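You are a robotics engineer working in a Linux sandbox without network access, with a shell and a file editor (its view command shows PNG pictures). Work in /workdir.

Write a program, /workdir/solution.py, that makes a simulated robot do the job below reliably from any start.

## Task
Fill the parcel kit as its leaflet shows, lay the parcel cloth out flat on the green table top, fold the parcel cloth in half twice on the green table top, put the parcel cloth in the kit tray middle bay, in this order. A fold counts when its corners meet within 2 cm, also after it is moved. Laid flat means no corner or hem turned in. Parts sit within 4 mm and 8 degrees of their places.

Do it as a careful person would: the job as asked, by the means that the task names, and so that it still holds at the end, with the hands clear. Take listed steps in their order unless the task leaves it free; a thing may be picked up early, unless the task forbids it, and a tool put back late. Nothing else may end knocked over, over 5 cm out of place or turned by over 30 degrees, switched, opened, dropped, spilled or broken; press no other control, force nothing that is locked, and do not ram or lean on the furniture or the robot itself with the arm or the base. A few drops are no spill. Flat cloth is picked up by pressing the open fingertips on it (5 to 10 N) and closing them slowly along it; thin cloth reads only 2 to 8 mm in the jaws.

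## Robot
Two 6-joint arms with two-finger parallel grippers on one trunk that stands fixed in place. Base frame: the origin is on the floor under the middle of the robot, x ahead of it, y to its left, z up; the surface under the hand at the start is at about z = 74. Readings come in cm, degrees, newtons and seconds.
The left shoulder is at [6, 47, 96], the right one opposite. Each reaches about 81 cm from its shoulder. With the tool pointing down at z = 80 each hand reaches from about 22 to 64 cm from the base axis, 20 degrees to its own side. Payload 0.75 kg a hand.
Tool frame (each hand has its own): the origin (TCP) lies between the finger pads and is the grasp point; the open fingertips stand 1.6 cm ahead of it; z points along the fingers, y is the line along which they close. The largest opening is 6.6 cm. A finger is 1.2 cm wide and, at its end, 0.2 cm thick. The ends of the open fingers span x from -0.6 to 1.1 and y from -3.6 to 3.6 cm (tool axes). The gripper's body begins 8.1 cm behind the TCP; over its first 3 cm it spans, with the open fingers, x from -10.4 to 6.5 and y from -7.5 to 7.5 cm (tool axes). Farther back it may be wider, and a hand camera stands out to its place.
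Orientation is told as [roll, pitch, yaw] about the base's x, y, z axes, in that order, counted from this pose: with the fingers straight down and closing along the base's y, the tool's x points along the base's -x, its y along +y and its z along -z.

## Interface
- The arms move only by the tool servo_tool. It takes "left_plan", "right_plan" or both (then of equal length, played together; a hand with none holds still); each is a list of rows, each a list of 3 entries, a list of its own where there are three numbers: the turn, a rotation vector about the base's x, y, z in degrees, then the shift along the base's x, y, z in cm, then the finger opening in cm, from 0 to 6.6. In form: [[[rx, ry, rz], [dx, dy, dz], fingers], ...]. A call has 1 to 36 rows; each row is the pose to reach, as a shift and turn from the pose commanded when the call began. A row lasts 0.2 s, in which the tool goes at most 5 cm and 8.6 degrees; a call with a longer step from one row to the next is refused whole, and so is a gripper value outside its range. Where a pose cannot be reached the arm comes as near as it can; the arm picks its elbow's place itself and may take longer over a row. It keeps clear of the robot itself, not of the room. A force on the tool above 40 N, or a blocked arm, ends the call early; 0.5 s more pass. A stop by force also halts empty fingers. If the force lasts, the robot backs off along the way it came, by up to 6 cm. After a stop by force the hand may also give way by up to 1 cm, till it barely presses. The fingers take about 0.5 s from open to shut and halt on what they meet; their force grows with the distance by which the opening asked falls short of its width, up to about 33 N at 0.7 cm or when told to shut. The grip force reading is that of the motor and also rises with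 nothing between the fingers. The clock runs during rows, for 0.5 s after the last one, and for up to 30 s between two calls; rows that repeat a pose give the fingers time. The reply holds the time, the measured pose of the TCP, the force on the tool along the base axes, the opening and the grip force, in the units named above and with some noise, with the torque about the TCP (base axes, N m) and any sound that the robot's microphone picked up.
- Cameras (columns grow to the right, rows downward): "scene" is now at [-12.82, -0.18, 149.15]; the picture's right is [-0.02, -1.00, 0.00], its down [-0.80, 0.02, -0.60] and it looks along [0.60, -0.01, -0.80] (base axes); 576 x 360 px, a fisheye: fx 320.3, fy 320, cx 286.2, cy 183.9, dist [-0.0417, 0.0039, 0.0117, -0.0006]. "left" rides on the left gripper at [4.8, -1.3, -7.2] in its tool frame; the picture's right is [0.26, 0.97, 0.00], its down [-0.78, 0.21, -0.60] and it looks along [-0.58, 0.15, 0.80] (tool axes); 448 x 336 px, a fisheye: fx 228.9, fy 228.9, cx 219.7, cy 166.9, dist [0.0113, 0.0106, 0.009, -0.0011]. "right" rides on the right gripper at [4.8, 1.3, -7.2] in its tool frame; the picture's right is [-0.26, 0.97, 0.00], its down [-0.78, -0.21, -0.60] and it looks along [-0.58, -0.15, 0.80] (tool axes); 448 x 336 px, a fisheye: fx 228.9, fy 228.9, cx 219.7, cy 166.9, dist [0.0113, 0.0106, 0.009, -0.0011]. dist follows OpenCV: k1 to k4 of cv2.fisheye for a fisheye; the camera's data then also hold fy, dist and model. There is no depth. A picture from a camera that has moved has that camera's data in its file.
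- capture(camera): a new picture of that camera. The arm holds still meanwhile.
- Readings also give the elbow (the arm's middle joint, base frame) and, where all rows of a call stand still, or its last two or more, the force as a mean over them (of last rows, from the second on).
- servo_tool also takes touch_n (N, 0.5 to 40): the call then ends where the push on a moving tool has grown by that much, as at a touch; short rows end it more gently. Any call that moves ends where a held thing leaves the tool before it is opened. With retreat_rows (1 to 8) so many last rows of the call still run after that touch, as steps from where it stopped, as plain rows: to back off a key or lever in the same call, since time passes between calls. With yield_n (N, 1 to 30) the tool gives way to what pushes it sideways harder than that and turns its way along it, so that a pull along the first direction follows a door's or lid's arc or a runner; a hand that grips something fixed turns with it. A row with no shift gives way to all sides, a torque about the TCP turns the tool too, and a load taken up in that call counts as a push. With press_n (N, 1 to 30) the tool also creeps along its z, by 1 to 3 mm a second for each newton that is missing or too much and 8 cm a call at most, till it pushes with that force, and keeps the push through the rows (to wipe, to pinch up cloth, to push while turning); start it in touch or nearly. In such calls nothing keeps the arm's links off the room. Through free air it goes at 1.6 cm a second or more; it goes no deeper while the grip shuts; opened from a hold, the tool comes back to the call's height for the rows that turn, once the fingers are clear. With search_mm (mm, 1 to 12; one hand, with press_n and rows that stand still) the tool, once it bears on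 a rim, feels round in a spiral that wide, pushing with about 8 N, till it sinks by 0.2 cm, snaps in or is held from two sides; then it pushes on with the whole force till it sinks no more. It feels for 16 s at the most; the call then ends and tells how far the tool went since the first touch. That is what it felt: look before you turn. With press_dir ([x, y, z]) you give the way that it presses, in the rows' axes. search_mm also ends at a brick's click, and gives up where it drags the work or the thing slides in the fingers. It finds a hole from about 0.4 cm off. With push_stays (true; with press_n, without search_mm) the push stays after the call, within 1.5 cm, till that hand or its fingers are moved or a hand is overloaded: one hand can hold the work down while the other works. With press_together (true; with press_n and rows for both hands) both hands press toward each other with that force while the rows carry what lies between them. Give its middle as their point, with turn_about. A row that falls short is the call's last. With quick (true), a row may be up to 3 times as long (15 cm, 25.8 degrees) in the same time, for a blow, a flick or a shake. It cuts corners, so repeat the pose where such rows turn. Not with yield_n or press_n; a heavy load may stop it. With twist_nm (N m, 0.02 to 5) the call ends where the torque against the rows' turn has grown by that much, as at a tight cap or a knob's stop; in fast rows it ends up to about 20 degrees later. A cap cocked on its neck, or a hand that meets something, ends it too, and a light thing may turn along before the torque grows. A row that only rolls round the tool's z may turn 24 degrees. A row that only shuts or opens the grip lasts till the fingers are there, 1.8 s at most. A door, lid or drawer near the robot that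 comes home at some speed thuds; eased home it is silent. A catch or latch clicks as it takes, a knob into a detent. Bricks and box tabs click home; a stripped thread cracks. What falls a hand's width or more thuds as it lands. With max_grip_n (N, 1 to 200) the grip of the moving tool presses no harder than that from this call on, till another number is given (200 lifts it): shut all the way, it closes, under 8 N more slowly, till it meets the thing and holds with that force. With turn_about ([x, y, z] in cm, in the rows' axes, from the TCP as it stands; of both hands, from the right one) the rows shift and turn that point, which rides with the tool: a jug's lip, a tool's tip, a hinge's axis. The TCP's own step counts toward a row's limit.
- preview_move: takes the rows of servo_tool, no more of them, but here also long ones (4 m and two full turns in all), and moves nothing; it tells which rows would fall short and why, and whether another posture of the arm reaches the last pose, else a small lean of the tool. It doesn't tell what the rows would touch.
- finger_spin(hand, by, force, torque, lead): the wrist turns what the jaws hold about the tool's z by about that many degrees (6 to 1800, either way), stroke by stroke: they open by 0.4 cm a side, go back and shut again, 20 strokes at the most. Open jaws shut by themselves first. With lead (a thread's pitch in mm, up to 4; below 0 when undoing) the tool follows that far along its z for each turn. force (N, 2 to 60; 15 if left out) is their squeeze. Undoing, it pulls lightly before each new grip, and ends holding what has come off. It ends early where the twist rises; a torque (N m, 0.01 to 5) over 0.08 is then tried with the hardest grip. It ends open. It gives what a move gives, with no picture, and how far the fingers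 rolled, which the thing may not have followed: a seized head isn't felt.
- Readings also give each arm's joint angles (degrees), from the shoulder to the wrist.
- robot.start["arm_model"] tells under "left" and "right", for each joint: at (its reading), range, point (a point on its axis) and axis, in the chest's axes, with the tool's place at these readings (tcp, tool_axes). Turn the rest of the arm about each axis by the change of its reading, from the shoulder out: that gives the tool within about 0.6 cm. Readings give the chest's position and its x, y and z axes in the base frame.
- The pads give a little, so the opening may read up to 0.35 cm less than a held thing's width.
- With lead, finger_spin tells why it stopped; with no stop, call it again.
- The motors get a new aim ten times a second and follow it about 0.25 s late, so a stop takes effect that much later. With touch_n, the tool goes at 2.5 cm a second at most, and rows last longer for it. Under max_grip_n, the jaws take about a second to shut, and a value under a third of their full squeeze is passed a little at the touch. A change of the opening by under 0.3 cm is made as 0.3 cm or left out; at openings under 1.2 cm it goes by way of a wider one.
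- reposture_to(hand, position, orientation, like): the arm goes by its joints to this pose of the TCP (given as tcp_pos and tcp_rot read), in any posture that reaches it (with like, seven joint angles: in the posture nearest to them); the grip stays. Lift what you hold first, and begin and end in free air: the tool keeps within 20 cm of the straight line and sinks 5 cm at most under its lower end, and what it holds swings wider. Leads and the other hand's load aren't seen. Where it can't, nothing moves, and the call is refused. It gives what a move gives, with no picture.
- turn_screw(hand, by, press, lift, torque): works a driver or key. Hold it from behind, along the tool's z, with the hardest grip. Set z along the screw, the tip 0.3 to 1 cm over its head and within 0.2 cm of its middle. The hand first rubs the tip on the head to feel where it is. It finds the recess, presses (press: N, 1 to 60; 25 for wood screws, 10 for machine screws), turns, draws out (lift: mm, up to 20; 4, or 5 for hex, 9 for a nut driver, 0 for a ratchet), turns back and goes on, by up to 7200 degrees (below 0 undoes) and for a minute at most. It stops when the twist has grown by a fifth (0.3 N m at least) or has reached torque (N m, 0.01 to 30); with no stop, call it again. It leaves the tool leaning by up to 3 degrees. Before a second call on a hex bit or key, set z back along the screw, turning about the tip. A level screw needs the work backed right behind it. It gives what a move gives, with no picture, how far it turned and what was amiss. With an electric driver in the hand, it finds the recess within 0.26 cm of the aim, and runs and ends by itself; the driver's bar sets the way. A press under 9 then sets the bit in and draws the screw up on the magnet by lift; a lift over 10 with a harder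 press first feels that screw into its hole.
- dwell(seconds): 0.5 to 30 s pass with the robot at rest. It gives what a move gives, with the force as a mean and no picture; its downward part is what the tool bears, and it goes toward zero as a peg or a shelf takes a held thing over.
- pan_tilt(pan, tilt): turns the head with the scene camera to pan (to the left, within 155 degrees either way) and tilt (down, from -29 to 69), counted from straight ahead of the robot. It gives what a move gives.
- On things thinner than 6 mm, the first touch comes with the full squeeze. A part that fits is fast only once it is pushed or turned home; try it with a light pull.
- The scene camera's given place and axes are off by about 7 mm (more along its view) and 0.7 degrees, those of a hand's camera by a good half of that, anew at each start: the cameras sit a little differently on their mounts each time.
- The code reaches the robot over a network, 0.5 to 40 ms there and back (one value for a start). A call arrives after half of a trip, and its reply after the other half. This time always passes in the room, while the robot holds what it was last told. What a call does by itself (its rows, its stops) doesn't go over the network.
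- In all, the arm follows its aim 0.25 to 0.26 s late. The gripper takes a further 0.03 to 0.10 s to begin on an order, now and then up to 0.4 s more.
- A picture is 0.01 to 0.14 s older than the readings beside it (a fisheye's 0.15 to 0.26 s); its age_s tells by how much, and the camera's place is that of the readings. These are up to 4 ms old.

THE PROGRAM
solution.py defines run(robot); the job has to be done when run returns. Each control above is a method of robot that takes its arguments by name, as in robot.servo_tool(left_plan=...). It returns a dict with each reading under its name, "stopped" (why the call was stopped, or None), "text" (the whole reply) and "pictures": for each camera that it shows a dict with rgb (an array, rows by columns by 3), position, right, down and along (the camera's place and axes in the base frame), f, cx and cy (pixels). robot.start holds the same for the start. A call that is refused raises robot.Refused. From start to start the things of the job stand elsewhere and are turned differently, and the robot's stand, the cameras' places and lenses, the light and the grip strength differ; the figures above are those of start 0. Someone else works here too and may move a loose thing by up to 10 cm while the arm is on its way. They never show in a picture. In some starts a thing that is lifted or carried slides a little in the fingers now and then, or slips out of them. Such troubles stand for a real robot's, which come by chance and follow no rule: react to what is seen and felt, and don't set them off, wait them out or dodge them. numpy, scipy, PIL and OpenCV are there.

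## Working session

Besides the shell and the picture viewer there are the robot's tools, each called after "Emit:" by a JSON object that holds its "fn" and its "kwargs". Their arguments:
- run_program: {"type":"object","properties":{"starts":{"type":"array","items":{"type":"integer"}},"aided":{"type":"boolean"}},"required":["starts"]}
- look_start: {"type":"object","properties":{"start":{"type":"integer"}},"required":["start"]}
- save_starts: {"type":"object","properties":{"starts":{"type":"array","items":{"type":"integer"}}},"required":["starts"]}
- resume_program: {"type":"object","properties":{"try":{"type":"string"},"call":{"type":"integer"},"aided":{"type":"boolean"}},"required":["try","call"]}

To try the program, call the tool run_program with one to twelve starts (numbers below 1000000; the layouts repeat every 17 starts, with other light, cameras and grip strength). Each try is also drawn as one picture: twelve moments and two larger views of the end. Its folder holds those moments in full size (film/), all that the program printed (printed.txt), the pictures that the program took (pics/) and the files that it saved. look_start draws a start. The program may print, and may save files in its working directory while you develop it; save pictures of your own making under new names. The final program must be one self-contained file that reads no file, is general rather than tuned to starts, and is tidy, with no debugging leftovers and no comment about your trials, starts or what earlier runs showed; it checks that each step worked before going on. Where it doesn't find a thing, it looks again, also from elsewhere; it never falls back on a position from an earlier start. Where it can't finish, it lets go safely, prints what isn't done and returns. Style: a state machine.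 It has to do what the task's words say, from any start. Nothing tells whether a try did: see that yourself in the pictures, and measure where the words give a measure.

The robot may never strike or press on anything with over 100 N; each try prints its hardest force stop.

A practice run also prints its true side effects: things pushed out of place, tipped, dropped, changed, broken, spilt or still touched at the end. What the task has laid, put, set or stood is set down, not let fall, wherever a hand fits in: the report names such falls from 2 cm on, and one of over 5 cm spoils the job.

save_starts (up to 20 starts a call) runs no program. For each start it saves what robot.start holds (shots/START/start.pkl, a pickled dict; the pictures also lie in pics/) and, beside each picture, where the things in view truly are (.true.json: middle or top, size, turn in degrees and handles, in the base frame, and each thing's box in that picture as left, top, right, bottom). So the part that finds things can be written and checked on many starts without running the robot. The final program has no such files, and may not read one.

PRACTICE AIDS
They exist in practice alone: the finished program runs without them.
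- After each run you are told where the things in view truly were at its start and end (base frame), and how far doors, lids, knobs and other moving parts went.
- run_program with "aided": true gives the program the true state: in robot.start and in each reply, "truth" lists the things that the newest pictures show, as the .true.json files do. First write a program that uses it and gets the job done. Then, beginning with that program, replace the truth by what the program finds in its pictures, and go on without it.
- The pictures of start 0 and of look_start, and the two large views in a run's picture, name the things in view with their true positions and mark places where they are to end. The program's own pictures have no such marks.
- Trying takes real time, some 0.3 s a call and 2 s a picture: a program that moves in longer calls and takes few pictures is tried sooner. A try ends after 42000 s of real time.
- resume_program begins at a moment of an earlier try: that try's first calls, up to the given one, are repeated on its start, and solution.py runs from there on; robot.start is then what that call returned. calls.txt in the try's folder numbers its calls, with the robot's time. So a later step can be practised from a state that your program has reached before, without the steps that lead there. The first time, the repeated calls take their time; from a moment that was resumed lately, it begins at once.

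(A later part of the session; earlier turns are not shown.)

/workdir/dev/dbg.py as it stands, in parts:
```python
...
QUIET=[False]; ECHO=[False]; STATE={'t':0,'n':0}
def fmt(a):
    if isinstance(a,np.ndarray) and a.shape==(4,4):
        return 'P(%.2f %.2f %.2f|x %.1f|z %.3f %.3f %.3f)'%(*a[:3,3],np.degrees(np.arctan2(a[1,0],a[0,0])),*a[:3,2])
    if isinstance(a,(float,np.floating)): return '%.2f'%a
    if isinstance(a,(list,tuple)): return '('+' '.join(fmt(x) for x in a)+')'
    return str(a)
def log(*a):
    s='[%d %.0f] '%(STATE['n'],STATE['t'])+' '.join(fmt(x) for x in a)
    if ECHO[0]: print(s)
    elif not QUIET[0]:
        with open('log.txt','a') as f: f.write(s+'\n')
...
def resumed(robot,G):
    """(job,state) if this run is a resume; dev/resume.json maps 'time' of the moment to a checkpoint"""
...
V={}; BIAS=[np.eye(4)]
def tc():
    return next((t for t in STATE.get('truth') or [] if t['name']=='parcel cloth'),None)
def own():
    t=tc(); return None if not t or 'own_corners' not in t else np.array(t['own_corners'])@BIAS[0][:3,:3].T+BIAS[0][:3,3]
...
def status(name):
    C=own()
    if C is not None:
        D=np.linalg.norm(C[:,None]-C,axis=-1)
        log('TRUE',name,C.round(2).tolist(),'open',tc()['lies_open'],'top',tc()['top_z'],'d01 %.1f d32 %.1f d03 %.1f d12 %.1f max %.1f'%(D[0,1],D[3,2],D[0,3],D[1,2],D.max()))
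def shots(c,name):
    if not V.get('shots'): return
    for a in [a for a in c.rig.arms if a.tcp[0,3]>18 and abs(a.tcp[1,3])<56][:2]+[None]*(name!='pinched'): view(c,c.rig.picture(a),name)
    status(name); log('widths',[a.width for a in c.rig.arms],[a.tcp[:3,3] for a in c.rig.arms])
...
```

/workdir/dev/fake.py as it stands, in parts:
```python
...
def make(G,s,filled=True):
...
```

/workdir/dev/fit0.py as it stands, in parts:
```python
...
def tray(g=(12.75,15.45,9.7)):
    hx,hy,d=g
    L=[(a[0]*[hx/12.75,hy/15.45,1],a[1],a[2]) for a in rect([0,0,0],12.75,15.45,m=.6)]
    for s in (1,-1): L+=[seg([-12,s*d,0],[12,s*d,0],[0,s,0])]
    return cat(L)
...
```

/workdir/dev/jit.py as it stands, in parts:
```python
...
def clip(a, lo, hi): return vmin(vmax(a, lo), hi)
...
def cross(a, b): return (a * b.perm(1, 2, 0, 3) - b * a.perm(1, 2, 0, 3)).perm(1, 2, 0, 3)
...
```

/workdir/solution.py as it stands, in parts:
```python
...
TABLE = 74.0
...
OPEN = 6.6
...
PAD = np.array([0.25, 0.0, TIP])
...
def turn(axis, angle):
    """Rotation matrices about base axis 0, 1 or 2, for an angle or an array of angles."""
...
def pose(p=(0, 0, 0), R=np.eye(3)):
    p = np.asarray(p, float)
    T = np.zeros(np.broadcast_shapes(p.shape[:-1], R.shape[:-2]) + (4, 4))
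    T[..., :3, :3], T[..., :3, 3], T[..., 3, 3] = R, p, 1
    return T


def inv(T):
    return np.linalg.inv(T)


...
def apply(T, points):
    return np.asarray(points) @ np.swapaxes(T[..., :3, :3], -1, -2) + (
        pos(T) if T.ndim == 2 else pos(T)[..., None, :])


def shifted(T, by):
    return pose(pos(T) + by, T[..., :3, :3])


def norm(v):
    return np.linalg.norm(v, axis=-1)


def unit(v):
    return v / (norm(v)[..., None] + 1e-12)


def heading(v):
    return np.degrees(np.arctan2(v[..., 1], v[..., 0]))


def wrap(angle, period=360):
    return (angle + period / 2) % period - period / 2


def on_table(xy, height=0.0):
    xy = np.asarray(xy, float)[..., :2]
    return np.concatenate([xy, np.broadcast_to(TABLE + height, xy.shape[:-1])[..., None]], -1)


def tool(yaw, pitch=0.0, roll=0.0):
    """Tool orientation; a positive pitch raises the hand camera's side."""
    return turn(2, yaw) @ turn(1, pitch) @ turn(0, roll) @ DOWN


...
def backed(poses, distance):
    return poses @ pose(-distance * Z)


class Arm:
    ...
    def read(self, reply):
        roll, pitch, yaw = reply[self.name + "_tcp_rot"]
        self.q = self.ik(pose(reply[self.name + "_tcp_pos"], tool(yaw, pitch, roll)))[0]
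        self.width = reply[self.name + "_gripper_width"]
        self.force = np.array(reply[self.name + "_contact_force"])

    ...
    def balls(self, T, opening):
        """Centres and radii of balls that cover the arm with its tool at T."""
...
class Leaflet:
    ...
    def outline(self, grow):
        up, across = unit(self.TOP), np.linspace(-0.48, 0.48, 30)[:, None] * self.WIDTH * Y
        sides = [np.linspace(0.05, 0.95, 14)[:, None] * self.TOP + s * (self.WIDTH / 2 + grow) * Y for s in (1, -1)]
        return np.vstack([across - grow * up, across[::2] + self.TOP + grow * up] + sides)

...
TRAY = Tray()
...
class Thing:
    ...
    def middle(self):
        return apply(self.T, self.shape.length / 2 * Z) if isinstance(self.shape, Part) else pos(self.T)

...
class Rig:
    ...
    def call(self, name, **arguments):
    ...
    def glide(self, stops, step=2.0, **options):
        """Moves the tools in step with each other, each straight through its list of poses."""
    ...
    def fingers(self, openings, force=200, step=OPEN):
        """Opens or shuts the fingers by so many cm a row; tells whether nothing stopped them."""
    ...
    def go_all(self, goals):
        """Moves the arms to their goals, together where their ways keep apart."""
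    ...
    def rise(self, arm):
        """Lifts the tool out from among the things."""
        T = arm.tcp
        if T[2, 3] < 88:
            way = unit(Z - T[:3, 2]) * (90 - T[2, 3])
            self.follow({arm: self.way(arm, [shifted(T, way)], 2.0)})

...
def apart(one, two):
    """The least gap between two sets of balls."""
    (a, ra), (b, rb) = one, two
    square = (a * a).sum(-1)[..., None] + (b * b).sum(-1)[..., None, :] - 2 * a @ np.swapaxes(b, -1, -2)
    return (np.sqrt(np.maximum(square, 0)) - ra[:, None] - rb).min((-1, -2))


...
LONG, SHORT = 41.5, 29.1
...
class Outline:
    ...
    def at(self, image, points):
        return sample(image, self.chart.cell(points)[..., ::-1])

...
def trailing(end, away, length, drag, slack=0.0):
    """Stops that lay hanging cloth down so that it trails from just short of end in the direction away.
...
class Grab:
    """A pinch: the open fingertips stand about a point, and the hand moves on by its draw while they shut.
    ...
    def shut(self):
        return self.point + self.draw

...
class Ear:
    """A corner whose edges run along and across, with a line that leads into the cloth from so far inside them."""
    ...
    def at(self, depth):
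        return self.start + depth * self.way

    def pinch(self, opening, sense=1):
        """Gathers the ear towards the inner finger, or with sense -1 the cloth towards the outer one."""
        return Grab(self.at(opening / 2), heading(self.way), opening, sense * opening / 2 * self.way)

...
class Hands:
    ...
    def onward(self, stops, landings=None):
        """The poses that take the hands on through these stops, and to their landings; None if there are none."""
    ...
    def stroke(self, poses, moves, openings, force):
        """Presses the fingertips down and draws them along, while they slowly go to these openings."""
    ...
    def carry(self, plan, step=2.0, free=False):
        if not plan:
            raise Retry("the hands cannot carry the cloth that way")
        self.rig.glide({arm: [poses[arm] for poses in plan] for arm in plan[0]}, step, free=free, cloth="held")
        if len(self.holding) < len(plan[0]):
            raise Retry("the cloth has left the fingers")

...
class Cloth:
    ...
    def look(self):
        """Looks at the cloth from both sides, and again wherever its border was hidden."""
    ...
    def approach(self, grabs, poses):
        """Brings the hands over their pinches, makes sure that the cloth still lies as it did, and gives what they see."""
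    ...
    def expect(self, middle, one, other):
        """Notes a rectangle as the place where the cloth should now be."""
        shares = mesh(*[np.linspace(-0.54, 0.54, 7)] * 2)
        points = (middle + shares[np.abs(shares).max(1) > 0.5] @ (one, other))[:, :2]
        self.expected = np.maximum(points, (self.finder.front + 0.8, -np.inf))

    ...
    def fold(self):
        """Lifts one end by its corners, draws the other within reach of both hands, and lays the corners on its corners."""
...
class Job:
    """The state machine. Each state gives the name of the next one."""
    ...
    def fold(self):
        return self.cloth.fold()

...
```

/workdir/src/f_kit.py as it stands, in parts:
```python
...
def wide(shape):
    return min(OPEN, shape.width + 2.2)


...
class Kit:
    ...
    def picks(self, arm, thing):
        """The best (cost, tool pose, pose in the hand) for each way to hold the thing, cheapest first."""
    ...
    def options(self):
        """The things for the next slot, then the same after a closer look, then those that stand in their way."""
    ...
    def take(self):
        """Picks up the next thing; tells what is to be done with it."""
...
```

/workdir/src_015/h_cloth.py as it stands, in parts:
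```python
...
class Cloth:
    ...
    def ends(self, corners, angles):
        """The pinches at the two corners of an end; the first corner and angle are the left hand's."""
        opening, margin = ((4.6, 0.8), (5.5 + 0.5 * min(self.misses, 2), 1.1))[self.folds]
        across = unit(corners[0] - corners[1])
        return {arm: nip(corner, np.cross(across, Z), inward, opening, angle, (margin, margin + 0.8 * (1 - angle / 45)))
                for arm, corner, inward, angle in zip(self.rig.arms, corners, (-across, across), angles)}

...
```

```bash
cd /workdir && grep -n "def picks" -A12 src/f_kit.py | cut -c1-160 | head -20; grep -n "^def wide\|def find_heap" src/*.py; cat > dev/xp.py <<'E'
# ---- dev: quick clear, truth-aimed fold-2 and stow experiments
import os, time, traceback, json
def bias(job):
    A, B = [], []
    for t in job.finder.parts:
        c = [np.array(u['centre']) for u in dbg.STATE.get('truth') or [] if u['name'] == t.shape.name]
        if t.T is not None and c:
            c = min(c, key=lambda p: norm(p - t.middle))
            if norm(c - t.middle) < 2.5: A.append(c[:2]); B.append(t.middle[:2])
    if len(A) > 3:
        A, B = np.array(A), np.array(B); a, b = A - A.mean(0), B - B.mean(0)
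        ang = np.degrees(np.arctan2((a[:, 0] * b[:, 1] - a[:, 1] * b[:, 0]).sum(), (a * b).sum()))
        R = turn(2, ang); dbg.BIAS[0] = pose(np.r_[B.mean(0), 0] - R @ np.r_[A.mean(0), 0], R); log('BIAS', len(A), ang, B.mean(0) - A.mean(0))
def clear(job):
    rig, f, kit = job.rig, job.finder, job.kit; L, R = rig.arms
    todo = [t for t in [f.black, f.pink] + f.parts if t.T is not None and t.middle[0] < 64 and abs(t.middle[1] - 8) < (44 if isinstance(t.shape, Block) else 36)]
    dump = {L: pose((25, 84, 92), tool(60)), R: pose((25, -92, 92), tool(-60))}
    for _ in range(14):
        jobs = {}
        for arm in (L, R):
            for t in sorted(todo, key=lambda t: norm(t.middle - arm.shoulder)):
                w = kit.picks(arm, t) if all(t is not o for o, _ in jobs.values()) else None
                if w and all(apart(arm.balls(w[0][1], OPEN), o.balls(T, OPEN)) > 6 for o, (_, T) in jobs.items()): jobs[arm] = (t, w[0][1]); break
        if not jobs: break
        try:
            for a, (t, T) in jobs.items(): a.grip = wide(t.shape); todo.remove(t)
            rig.go_all({a: backed(T, 6) for a, (t, T) in jobs.items()})
            rig.glide({a: [T] for a, (t, T) in jobs.items()}, 2.5); rig.fingers({a: 0 for a in jobs})
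            log('clear', [(t.shape.name, a.width) for a, (t, T) in jobs.items()])
            for a, (t, T) in jobs.items(): t.T = None
            rig.glide({a: [shifted(T, 17 * Z)] for a, (t, T) in jobs.items()}, 4)
            rig.go_all({a: dump[a] for a in jobs}); rig.fingers({a: OPEN for a in jobs})
        except Retry as e:
            log('RETRY', e); rig.fingers({a: OPEN for a in rig.arms}); [rig.rise(a) for a in rig.arms]
    for slot in kit.slots: slot.thing = True
    return 'inspect'
def flat2(p): return on_table(p)
def tips_at(c, name, frame=None):
    dbg.shots(c, name); C = dbg.own(); D = norm(C[:, None, :2] - C[:, :2])
    near = [(a.name[0], k, (apply(inv(a.tcp), C[k]) - PAD).round(1).tolist()) for a in c.rig.arms for k in range(4) if norm(C[k] - apply(a.tcp, PAD)) < 7]
    log('XP', name, 'spread %.1f' % D.max(), 'rel', (C - np.r_[C[:, :2].mean(0), TABLE]).round(1).tolist(), 'tool', near); return C
def strip(c):
    "right end and left end: ids of the true tips, their innermost visible corner, the crease corner; along (to the left), across (to the crease)"
    C, quad = dbg.own(), c.outline.quad(); order = np.argsort(C[:, 1]); q = quad[np.argsort(quad[:, 1])]
    near = [e[e[:, 0].argmin()] for e in (q[:2], q[2:])]; far = [e[e[:, 0].argmax()] for e in (q[:2], q[2:])]
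    along = unit(far[1] - far[0]); across = np.cross(along, Z)
    return C, (order[:2], order[2:]), near, far, along, across
def end_ears(C, ids, near, far, inward, across):
    "ears at the tips and at the crease corner of one end"
    P = on_table(C[ids]) - near
    return (Ear(near, inward, across, 0, (min((P @ inward).min() - 0.9, -0.5), np.clip((P @ across).max() + 0.8, 1, 3))),
            Ear(far, inward, -across, 0, (-0.6, 1.6)))
def pick(c, grabs, plan):
    c.approach(grabs, plan[0]); tips_at(c, 'before fold')
    c.hands.take(grabs, plan[0], dict.fromkeys(grabs, 0.07), 9); tips_at(c, 'taken'); c.finder.cloth.T = None
def to_tips(c, arms, ids, others, shift, height, spread):
    "stops that bring the held tips over the other tips"
    C = tips_at(c, 'aim'); pad = apply(arms[0].tcp, PAD); off = (C[ids].mean(0) - pad) * (1, 1, 0)
    off = off if norm(off) < 3 else 0 * off
    goal = on_table(C[others].mean(0) + shift - off, height); log('aim', off, goal)
    return {a: [goal + k * spread + 1.5 * Z, goal + k * spread] for k, a in enumerate(arms)}
def fold_flipped(c, two):
    rig, hands = c.rig, c.hands; L, R = rig.arms; C, ids, near, far, along, across = strip(c); w = dbg.V.get('w', 5.3); k = 0 if two else 1
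    u = along if two else -along; ears = end_ears(C, ids[k], near[k], far[k], u, across); total = LONG - w + 0.6; arms = [L, R][:1 + two]
    for y in (8, 5, 11, 2) if two else (0,):
        grabs = {a: e.pinch(w, 2.5) for a, e in zip(arms, ears)}
        for g in grabs.values():
            t = g.shut + u * ((y - g.shut[1]) if two else (near[0] - g.shut) @ u)
            way = [(-22.5, 22), (-18.5, 19), (-9, 13), (-3, 5.5)] if two else [(-27, 13), (-18.5, 16), (-9, 13), (-3, 5.5)]
            g.stops = np.vstack([g.shut + 3 * u + 6 * Z, t + np.array(way) @ (u, Z), t + 1.5 * Z]); g.spins = np.zeros(6)
        cost, plan = hands.plan(grabs); log('fold2 way', y, cost, plan and list(plan[0].values()))
        if plan: break
    else: return False
    pick(c, grabs, plan); hands.carry(plan[1:-1], 1.8)
    spread = (apply(R.tcp, PAD) - apply(L.tcp, PAD)) * (1, 1, 0)
    hands.carry(hands.onward(to_tips(c, arms, ids[k], ids[1 - k], 0.4 * u, 1.5, spread)), 1.0); tips_at(c, 'landed')
    rig.fingers(dict.fromkeys(arms, 2.0), step=0.7); tips_at(c, 'opened')
    rig.glide({a: [shifted(a.tcp, 8 * Z)] for a in arms}, 1.2, free=False, cloth='held'); C = tips_at(c, 'folded')
    c.expect(on_table(C.mean(0)) - 9 * u + 7 * across, 22 * u, 15 * across); return True
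def fold_laid(c):
    rig, hands = c.rig, c.hands; L, R = arms = rig.arms; C, ids, near, far, u, across = strip(c); w = dbg.V.get('w', 5.3); H = LONG - w + 0.6
    ears = end_ears(C, ids[0], near[0], far[0], u, across)
    for y, dx in itertools.product((-7, -4, -10, -1), (0, -2, 2)):
        grabs = {a: e.pinch(w, 2.5) for a, e in zip(arms, ears)}
        for g in grabs.values():
            t = g.shut + u * (y - g.shut[1]) + dx * X
            way = [(12, 24), (10, H + 4), (-5, H + 4.2), (-2, H + 0.7), (0.22 * H + 5, 0.78 * H), (LONG / 2 + 1.5, H - LONG / 2 + 0.5), (14, 12), (8, 6), (w, 1.5)]
            g.stops = np.vstack([g.shut + 3 * u + 6 * Z, t + np.array(way) @ (u, Z)]); g.spins = np.zeros(10)
        cost, plan = hands.plan(grabs); log('fold2 way', y, dx, cost, plan and list(plan[0].values()))
        if plan: break
    else: return False
    pick(c, grabs, plan); hands.carry(plan[1:5], 2.2); rig.call('dwell', seconds=0.8); tips_at(c, 'hanging'); hands.carry(plan[5:8], 1.6); C = tips_at(c, 'tail')
    spread = (apply(R.tcp, PAD) - apply(L.tcp, PAD)) * (1, 1, 0); rel = dbg.V.get('rel', 'tip'); g = w - 0.9
    t = on_table(C[ids[1]].mean(0)) + ((0.6 if rel == 'tip' else g) * u); p = apply(L.tcp, PAD); shares = np.array([[0.7], [0.42]])
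    way = t + Z + (p - t - Z) * shares - 0.1 * np.sin(np.pi * shares) * ((p - t) @ u) * u + 0.8 * across
    hands.carry(hands.onward({a: way + k * spread for k, a in enumerate(arms)}), 1.6)
    stops = to_tips(c, arms, ids[0], ids[1], (0.6 if rel == 'tip' else g) * u, 0.8, spread)
    if rel == 'tip':
        hands.carry(hands.onward(stops), 1.0); tips_at(c, 'landed'); rig.fingers(dict.fromkeys(arms, 2.0), step=0.7); tips_at(c, 'opened')
    else:
        lands = {}
        for a, s in stops.items():
            G = lands[a] = Grab(on_table(s[1]), heading(u), w, heel=rel); G.draw = w / 2 * G.heel @ u; G.point = on_table(G.point - G.draw)
        plan = hands.onward(dict.fromkeys(arms, ()), lands) or hands.onward(stops)[1:]
        hands.carry([{a: shifted(T, up * Z) for a, T in plan[0].items()} for up in (2.4, 1.0)], 1.0); tips_at(c, 'landed')
        hands.stroke({a: shifted(T, 0.4 * Z) for a, T in plan[0].items()}, {a: -lands[a].draw for a in arms}, dict.fromkeys(arms, w), 4); tips_at(c, 'opened')
    rig.glide({a: [shifted(a.tcp, 8 * Z)] for a in arms}, 1.2, free=False, cloth='held'); C = tips_at(c, 'folded')
    c.expect(on_table(C.mean(0)) + 10 * u + 7 * across, 22 * u, 15 * across); return True
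def fold_crease(c):
    C, ids, near, far, u, across = strip(c); ends = np.array([np.mean(near, 0), np.mean(far, 0)]); m = ends.mean(0)
    c.crease_ways = lambda: [(e, on_table((m[0] + dx, y)), -Y) for y in (-10, -7) for dx in (0, -2) for e in (ends, ends[::-1])]
    c.fold(); tips_at(c, 'folded'); ok = c.folds == 2; c.folds = 1; return ok
def fold2(job):
    c = job.cloth; how = dbg.V['fold2']
    ok = {'two': lambda: fold_flipped(c, True), 'one': lambda: False, 'crease': lambda: fold_crease(c), 'laid': lambda: fold_laid(c)}[how]()
    if not ok: log('XP one hand'); ok = fold_flipped(c, False)
    c.folds = 2
    return 'inspect' if ok else 'finish'
def stow(job):
    c = job.cloth; rig, hands, finder, arm = c.rig, c.hands, c.finder, c.rig.right; quad = c.outline.quad(); C = on_table(dbg.own())
    k = norm(quad - np.median(C, 0)).argmin(); corner, middle = quad[k], quad.mean(0)
    across, along = unit(np.array(sorted((quad[k - 1] - corner, quad[k - 3] - corner), key=norm))); P = np.stack([(C - corner) @ along, (C - corner) @ across], 1); options = []
    for number, sense in itertools.product(range(3), (1, -1)):
        angle = (dbg.V['stow'], 45, 0)[number]; d = np.array([1, 1]) / 2 ** .5; e = d * (1, -1)
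        m = {0: (min(P[:, 0].min() - .9, -.5), np.clip(P[:, 1].max() + .7, 1, 3)), 90: (np.clip(P[:, 0].max() + .7, 1, 4), min(P[:, 1].min() - .9, -.5)), 45: min((P @ d).min() - .9, .3) * d + (P @ e).mean() * e}[angle]
        ear = Ear(corner, along, across, angle, m); grab = ear.pinch(OPEN, 6)
        swivel = wrap(heading(sense * finder.tray.T[:, 0]) - heading(along)); R, away = turn(2, swivel), unit(middle - grab.shut)
        hang = ((quad - grab.shut) @ away).max(); twist = wrap(heading(away) - grab.closing)
        end = apply(finder.tray.T, (TRAY.FLOOR + 0.2) * Z) + R @ (ear.at(2.5) - middle); way = trailing(end, R @ away, hang, 3)
        high = [on_table(p, hang + 14) for p in (middle, (middle + way[0]) / 2, way[0])]
        grab.stops = np.array([grab.shut + 5 * away + 8 * Z, grab.shut + 7 * away + (hang + 5) * Z, *high, *way, end + 0.5 * Z])
        grab.spins = swivel * np.r_[0, 0, 0.2, 0.6, np.ones(len(way) + 2)] + twist * np.r_[0.4, np.ones(6), 0.8, 0.6, 0.6, 0.3, 0.1, 0]
        cost, plan = hands.plan({arm: grab}); log('stow way', angle, sense, cost); options.append((cost + 8 * number + abs(swivel) / 180, plan, {arm: grab}, angle))
        if number == 0 and sense == -1 and min(o[0] for o in options) < 8: break
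    _, plan, grabs, angle = min(options, key=lambda entry: entry[0])
    if not plan: log('XP no stow plan'); return 'finish'
    log('XP stow', angle, P.round(1).tolist(), [plan[0][arm], plan[-1][arm]]); c.approach(grabs, plan[0]); tips_at(c, 'before stow')
    hands.take(grabs, plan[0], {arm: 0.07}, 11); tips_at(c, 'taken'); finder.cloth.T = None
    hands.carry(plan[1:7], 2.4); tips_at(c, 'hanging'); hands.carry(plan[7:], 1.5); tips_at(c, 'landed')
    rig.fingers({arm: 2.2}, step=0.7); tips_at(c, 'opened'); rig.glide({arm: [shifted(arm.tcp, 10 * Z)]}, 1.2, free=False, cloth='held'); tips_at(c, 'stowed')
    return 'check'
def inspect(job):
    c = job.cloth; folds = c.folds; n = c.inspect(); C = dbg.own()
    if folds: return ('fold2', 'stow')[folds - 1]
    d = norm(C - np.roll(C, -1, 0)); o = dbg.tc()['lies_open']; good = o >= 0.955 and d[::2].min() > 27.8 and d[1::2].min() > 39.3
    log('XP flat?', c.rounds, 'seen', n, 'true', good, o, d)
    return 'fold' if (good and c.rounds) or (c.rounds >= 3 and o > 0.92) else 'finish' if c.rounds >= 5 else 'spread'
def drive(robot, variant, cap=80):
    if (again := dbg.resumed(robot, globals())): job, state = again
    else: job, state = Job(robot), 'wake'
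    t0 = time.time(); dbg.V.update({'shots': 1, 'keep': 1, 'go on': 1, 'true behind': 1}); dbg.V.update(variant); log('VARIANT', dbg.V)
    def wrap_state(name, f):
        def g(job):
            if time.time() - t0 > 60 * cap and name not in ('finish', 'check') or name == dbg.V.get('stop'): log('TIME UP'); dbg.status('end'); return 'done'
            try:
                n = f(job); log('did', name, 'min', (time.time() - t0) / 60)
                if name == 'survey': bias(job); n = 'clear'
                return n
            except Retry:
                if name in ('fold2', 'stow', 'check'): log('XP failed', traceback.format_exc()[-200:]); return 'done'
                raise
            except Exception as e:
                log('EXCEPTION', traceback.format_exc()); return 'done'
        return g
    Job.STATES = {k: wrap_state(k, f) for k, f in (Job.STATES | {'clear': clear, 'fold2': fold2, 'stow': stow, 'inspect': inspect, 'finish': lambda job: 'done'} | EXTRA).items()}
    Job.PATIENCE = {'kit': 20, 'cloth': 30}; job.run(state); log('REAL MIN', (time.time() - t0) / 60, 'cpu', time.process_time())
EXTRA = {}
E
cat > dev/e8_tail.py <<'E'
def variant(k):
    j = k // 4
    return [dict(fold2='two', strip=10, stow=(90, 45, 90)[j]), dict(fold2='one', strip=12, stow=(90, 45, 0)[j]), dict(fold2='crease', strip=4.5, stow=(0, 45, 0)[j]),
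            dict(fold2='laid', strip=12, stow=(0, 45, 90)[j], w=(5.3, 4.5, 5.0)[j], rel=('tip', -15, -5)[j])][k % 4]
def run(robot): drive(robot, variant(int(os.getcwd().split('start')[-1].split('_')[0]) - 63), 85)
E
cat dev/xp.py dev/e8_tail.py > dev/e8.py; python3 dev/build.py dev/e8.py
cat > dev/t31.py <<'E'
# the experiment driver on the stand-in
import sys,time,os; sys.path.insert(0,'/workdir/dev')
import fake,dbg,numpy as np
G={'__name__':'x'}; exec(compile(open('/workdir/solution.py').read(),'/workdir/solution.py','exec'),G); globals().update({k:v for k,v in G.items() if k[0]!='_'})
dbg.ECHO[0]=False; dbg.QUIET[0]=True; L=[]; G['log']=lambda *a: L.append(a); dbg.status=dbg.shots=lambda *a: None
def rect(m,a,b): return np.array([m+s*a/2+t*b/2 for s,t in ((1,1),(1,-1),(-1,-1),(-1,1))])
def step(job,f):
    t0,r0=time.process_time(),job.rig.robot.t
    try: n=f(job)
    except Retry as e: n='RETRY '+str(e)
    r='%s %.0fcpu %.0fs %s'%(n,time.process_time()-t0,job.rig.robot.t-r0,[dbg.fmt([x for x in a if not isinstance(x,list)])[:60] for a in L if a[0].endswith('way') or a[0].startswith('XP ')][-4:]); L.clear(); return r
for s in eval(sys.argv[1]):
    job=fake.make(G,s%17); R=job.rig.robot; c=job.cloth; dbg.V.update(variant(s-int(sys.argv[2]))); f=job.finder.front; print('==',s,dbg.V,'front %.1f board %.1f wall %.1f'%(f,c.board,c.wall),flush=True)
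    least=f+(1.3 if f<20 else 2.5); near=np.clip(c.board-SHORT-4.4,least,max(23,least))
    R.poly=rect(on_table((near+SHORT/2,9.3)),X*SHORT,Y*LONG); c.expect(R.poly.mean(0),X*SHORT,Y*LONG); c.look(); print(' fold',step(job,Job.fold))
    x,y=max(26,f+5.5),dbg.V['strip']; R.poly=rect(on_table((x+7.5,y)),X*15,Y*LONG); C=on_table([(x,y+20.3),(x+.5,y+20.6),(x+.5,y-20),(x,y-20.3)]); dbg.own=lambda: C; c.look()
    def tips_at(c,name):
        D=C.copy(); a=c.rig.left; ids=[0,1] if name and L and any(l[0]=='XP one hand' for l in L) else [2,3]
        if name=='aim' or name=='tail':
            D[ids]=apply(a.tcp,PAD)
            if ids==[2,3]: D[:2,1]=8 if dbg.V['fold2']=='two' else -7
        return D
    G['tips_at']=tips_at; print(' fold2',step(job,G['fold2']))
    t,u=((x,8),-Y) if dbg.V['fold2']=='two' else ((x,-8),Y); R.poly=rect(on_table(t)+10*u+7.5*X,X*15,Y*21); C=on_table([t]*4); c.expect(R.poly.mean(0),X*15,Y*21); c.look(); print(' stow',step(job,G['stow']))
E
cd dev && (timeout 500 python3 t31.py "[63,64,65,66,73,68]" 63 > /tmp/a.txt 2>&1 & timeout 500 python3 t31.py "[67,69,70,71,72,74]" 63 > /tmp/b.txt 2>&1; wait); cat /tmp/a.txt /tmp/b.txt | cut -c1-260
```

```text
89:    def picks(self, arm, thing):
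90-        """The best (cost, tool pose, pose in the hand) for each way to hold the thing, cheapest first."""
91-        shape, best = thing.shape, {}
92-        variants = [thing.T]
93-        if not thing.standing and shape.reversible:
94-            variants.append(thing.T @ pose(shape.length * Z, turn(0, 180)))
95-        for k, T in enumerate(variants):
96-            poses, costs, labels = grasps(shape, T)
97-            costs = costs + self.rig.effort(arm, poses, backed(poses, 7), wide(shape), [thing])
98-            for n in np.argsort(costs)[:np.isfinite(costs).sum()]:
99-                if (k, labels[n]) not in best:
100-                    best[k, labels[n]] = costs[n], poses[n], gripped(shape, inv(poses[n]) @ T)
101-        return sorted(best.values(), key=lambda entry: entry[0])
src/e_find.py:44:    def find_heap(self):
src/f_kit.py:15:def wide(shape):
== 63 {'fold2': 'two', 'strip': 10, 'stow': 90} front 22.0 board 61.6 wall -27.4
 fold inspect 1cpu 26s ['(fold way [27.5 10. ] 1.66)']
 fold2 inspect 1cpu 28s ['(fold2 way 8 4.30)']
 stow check 1cpu 39s ['(stow way 90 1 3.41)', '(stow way 90 -1 1.85)', '(XP stow 90)']
== 64 {'fold2': 'one', 'strip': 12, 'stow': 90} front 17.9 board 53.1 wall -32.4
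 fold inspect 1cpu 25s ['(fold way [26. 12.] 1.80)']
 fold2 inspect 0cpu 27s ['(XP one hand)', '(fold2 way 0 0.36)']
 stow check 1cpu 36s ['(stow way 90 1 1.71)', '(stow way 90 -1 2.42)', '(XP stow 90)']
== 65 {'fold2': 'crease', 'strip': 4.5, 'stow': 0} front 22.0 board 58.0 wall -27.4
 fold inspect 1cpu 26s ['(fold way [27.5  4.5] 1.68)']
 fold2 inspect 1cpu 32s ['(fold way [ 35.05 -10.  ] inf)', '(fold way [ 35.05 -10.  ] 4.60)']
 stow check 1cpu 35s ['(stow way 0 1 1.41)', '(stow way 0 -1 2.00)', '(XP stow 0)']
== 66 {'fold2': 'laid', 'strip': 12, 'stow': 0, 'w': 5.3, 'rel': 'tip'} front 17.9 board 58.5 wall -32.4
 fold inspect 1cpu 26s ['(fold way [26. 12.] 1.72)']
 fold2 inspect 3cpu 27s ['(fold2 way -1 -2 inf None)', '(fold2 way -1 2 inf None)', '(XP one hand)', '(fold2 way 0 0.36)']
 stow check 1cpu 36s ['(stow way 0 1 1.53)', '(stow way 0 -1 2.41)', '(XP stow 0)']
== 73 {'fold2': 'crease', 'strip': 4.5, 'stow': 0, 'w': 5.3, 'rel': 'tip'} front 17.9 board 47.8 wall -32.4
 fold inspect 1cpu 25s ['(fold way [26.   4.5] 0.97)']
the hands do not reach the crease
 fold2 inspect 3cpu 26s ['(fold way [31.55 -7.  ] inf)', '(fold way [31.55 -7.  ] inf)', '(XP one hand)', '(fold2 way 0 0.77)']
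 stow check 1cpu 36s ['(stow way 0 1 1.53)', '(stow way 0 -1 2.41)', '(XP stow 0)']
== 68 {'fold2': 'one', 'strip': 12, 'stow': 45, 'w': 5.3, 'rel': 'tip'} front 17.9 board 52.2 wall -17.4
 fold inspect 1cpu 25s ['(fold way [26. 12.] 1.50)']
 fold2 inspect 0cpu 27s ['(XP one hand)', '(fold2 way 0 0.36)']
 stow check 1cpu 34s ['(stow way 45 1 1.44)', '(stow way 45 -1 2.66)', '(XP stow 45)']
== 67 {'fold2': 'two', 'strip': 10, 'stow': 45} front 22.0 board 60.0 wall -27.4
 fold inspect 1cpu 26s ['(fold way [27.5 10. ] 1.66)']
 fold2 inspect 1cpu 28s ['(fold2 way 8 4.31)']
 stow check 1cpu 34s ['(stow way 45 1 2.82)', '(stow way 45 -1 1.18)', '(XP stow 45)']
== 69 {'fold2': 'crease', 'strip': 4.5, 'stow': 45} front 22.0 board 59.6 wall -27.4
 fold inspect 1cpu 26s ['(fold way [27.5  4.5] 1.43)']
 fold2 inspect 1cpu 32s ['(fold way [ 35.04 -10.  ] inf)', '(fold way [ 35.04 -10.  ] 4.60)']
 stow check 1cpu 34s ['(stow way 45 1 1.56)', '(stow way 45 -1 2.00)', '(XP stow 45)']
== 70 {'fold2': 'laid', 'strip': 12, 'stow': 45, 'w': 4.5, 'rel': -15} front 17.9 board 51.8 wall -22.4
 fold inspect 1cpu 25s ['(fold way [26. 12.] 1.40)']
 fold2 inspect 3cpu 27s ['(fold2 way -1 -2 inf None)', '(fold2 way -1 2 inf None)', '(XP one hand)', '(fold2 way 0 0.35)']
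 stow check 1cpu 35s ['(stow way 45 1 1.41)', '(stow way 45 -1 2.59)', '(XP stow 45)']
== 71 {'fold2': 'two', 'strip': 10, 'stow': 90, 'w': 4.5, 'rel': -15} front 17.9 board 52.9 wall -32.4
 fold inspect 1cpu 25s ['(fold way [26. 10.] 1.81)']
 fold2 inspect 1cpu 27s ['(fold2 way 11 inf None)', '(fold2 way 2 inf None)', '(XP one hand)', '(fold2 way 0 0.45)']
 stow check 1cpu 36s ['(stow way 90 1 2.15)', '(stow way 90 -1 2.41)', '(XP stow 90)']
== 72 {'fold2': 'one', 'strip': 12, 'stow': 0, 'w': 4.5, 'rel': -15} front 22.0 board 58.9 wall -37.4
 fold inspect 1cpu 26s ['(fold way [27.5 12. ] 1.47)']
 fold2 inspect 0cpu 26s ['(XP one hand)', '(fold2 way 0 0.36)']
 stow check 1cpu 37s ['(stow way 0 1 1.18)', '(stow way 0 -1 2.23)', '(XP stow 0)']
== 74 {'fold2': 'laid', 'strip': 12, 'stow': 90, 'w': 5.0, 'rel': -5} front 22.0 board 62.0 wall -27.4
 fold inspect 1cpu 26s ['(fold way [27.5 12. ] 1.65)']
 fold2 inspect 1cpu 44s ['(fold2 way -7 0 6.79)']
 stow check 1cpu 36s ['(stow way 90 1 1.38)', '(stow way 90 -1 1.95)', '(XP stow 90)']
```

```bash
cd /workdir && ls && wc -l src/*.py dev/xp.py dev/e8_tail.py
```

```text
dev
pics
runs
shots
solution.py
src
src_014
src_015
src_016
src_016b
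start0
## 29 Dec 01:45: 016 fold: hem between hands rolled back, leading finger in a loop dragged cloth. Building own offline cloth sim (dev/jit.py, dev/sim.py) to screen strategies.
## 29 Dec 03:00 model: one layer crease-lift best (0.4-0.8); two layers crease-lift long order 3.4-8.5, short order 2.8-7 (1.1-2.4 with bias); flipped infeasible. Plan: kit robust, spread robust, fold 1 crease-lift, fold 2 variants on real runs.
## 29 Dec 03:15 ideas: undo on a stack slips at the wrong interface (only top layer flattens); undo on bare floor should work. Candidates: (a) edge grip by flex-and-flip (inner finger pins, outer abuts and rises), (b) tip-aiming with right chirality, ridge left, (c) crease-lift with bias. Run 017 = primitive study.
   326 src/a_base.py
   565 src/b_vision.py
    58 src/c_calib.py
   315 src/d_rig.py
   275 src/e_find.py
   145 src/e_outline.py
   558 src/f_kit.py
   286 src/g_cloth.py
   400 src/h_cloth.py
   155 src/z_job.py
   167 dev/xp.py
     5 dev/e8_tail.py
  3255 total
```

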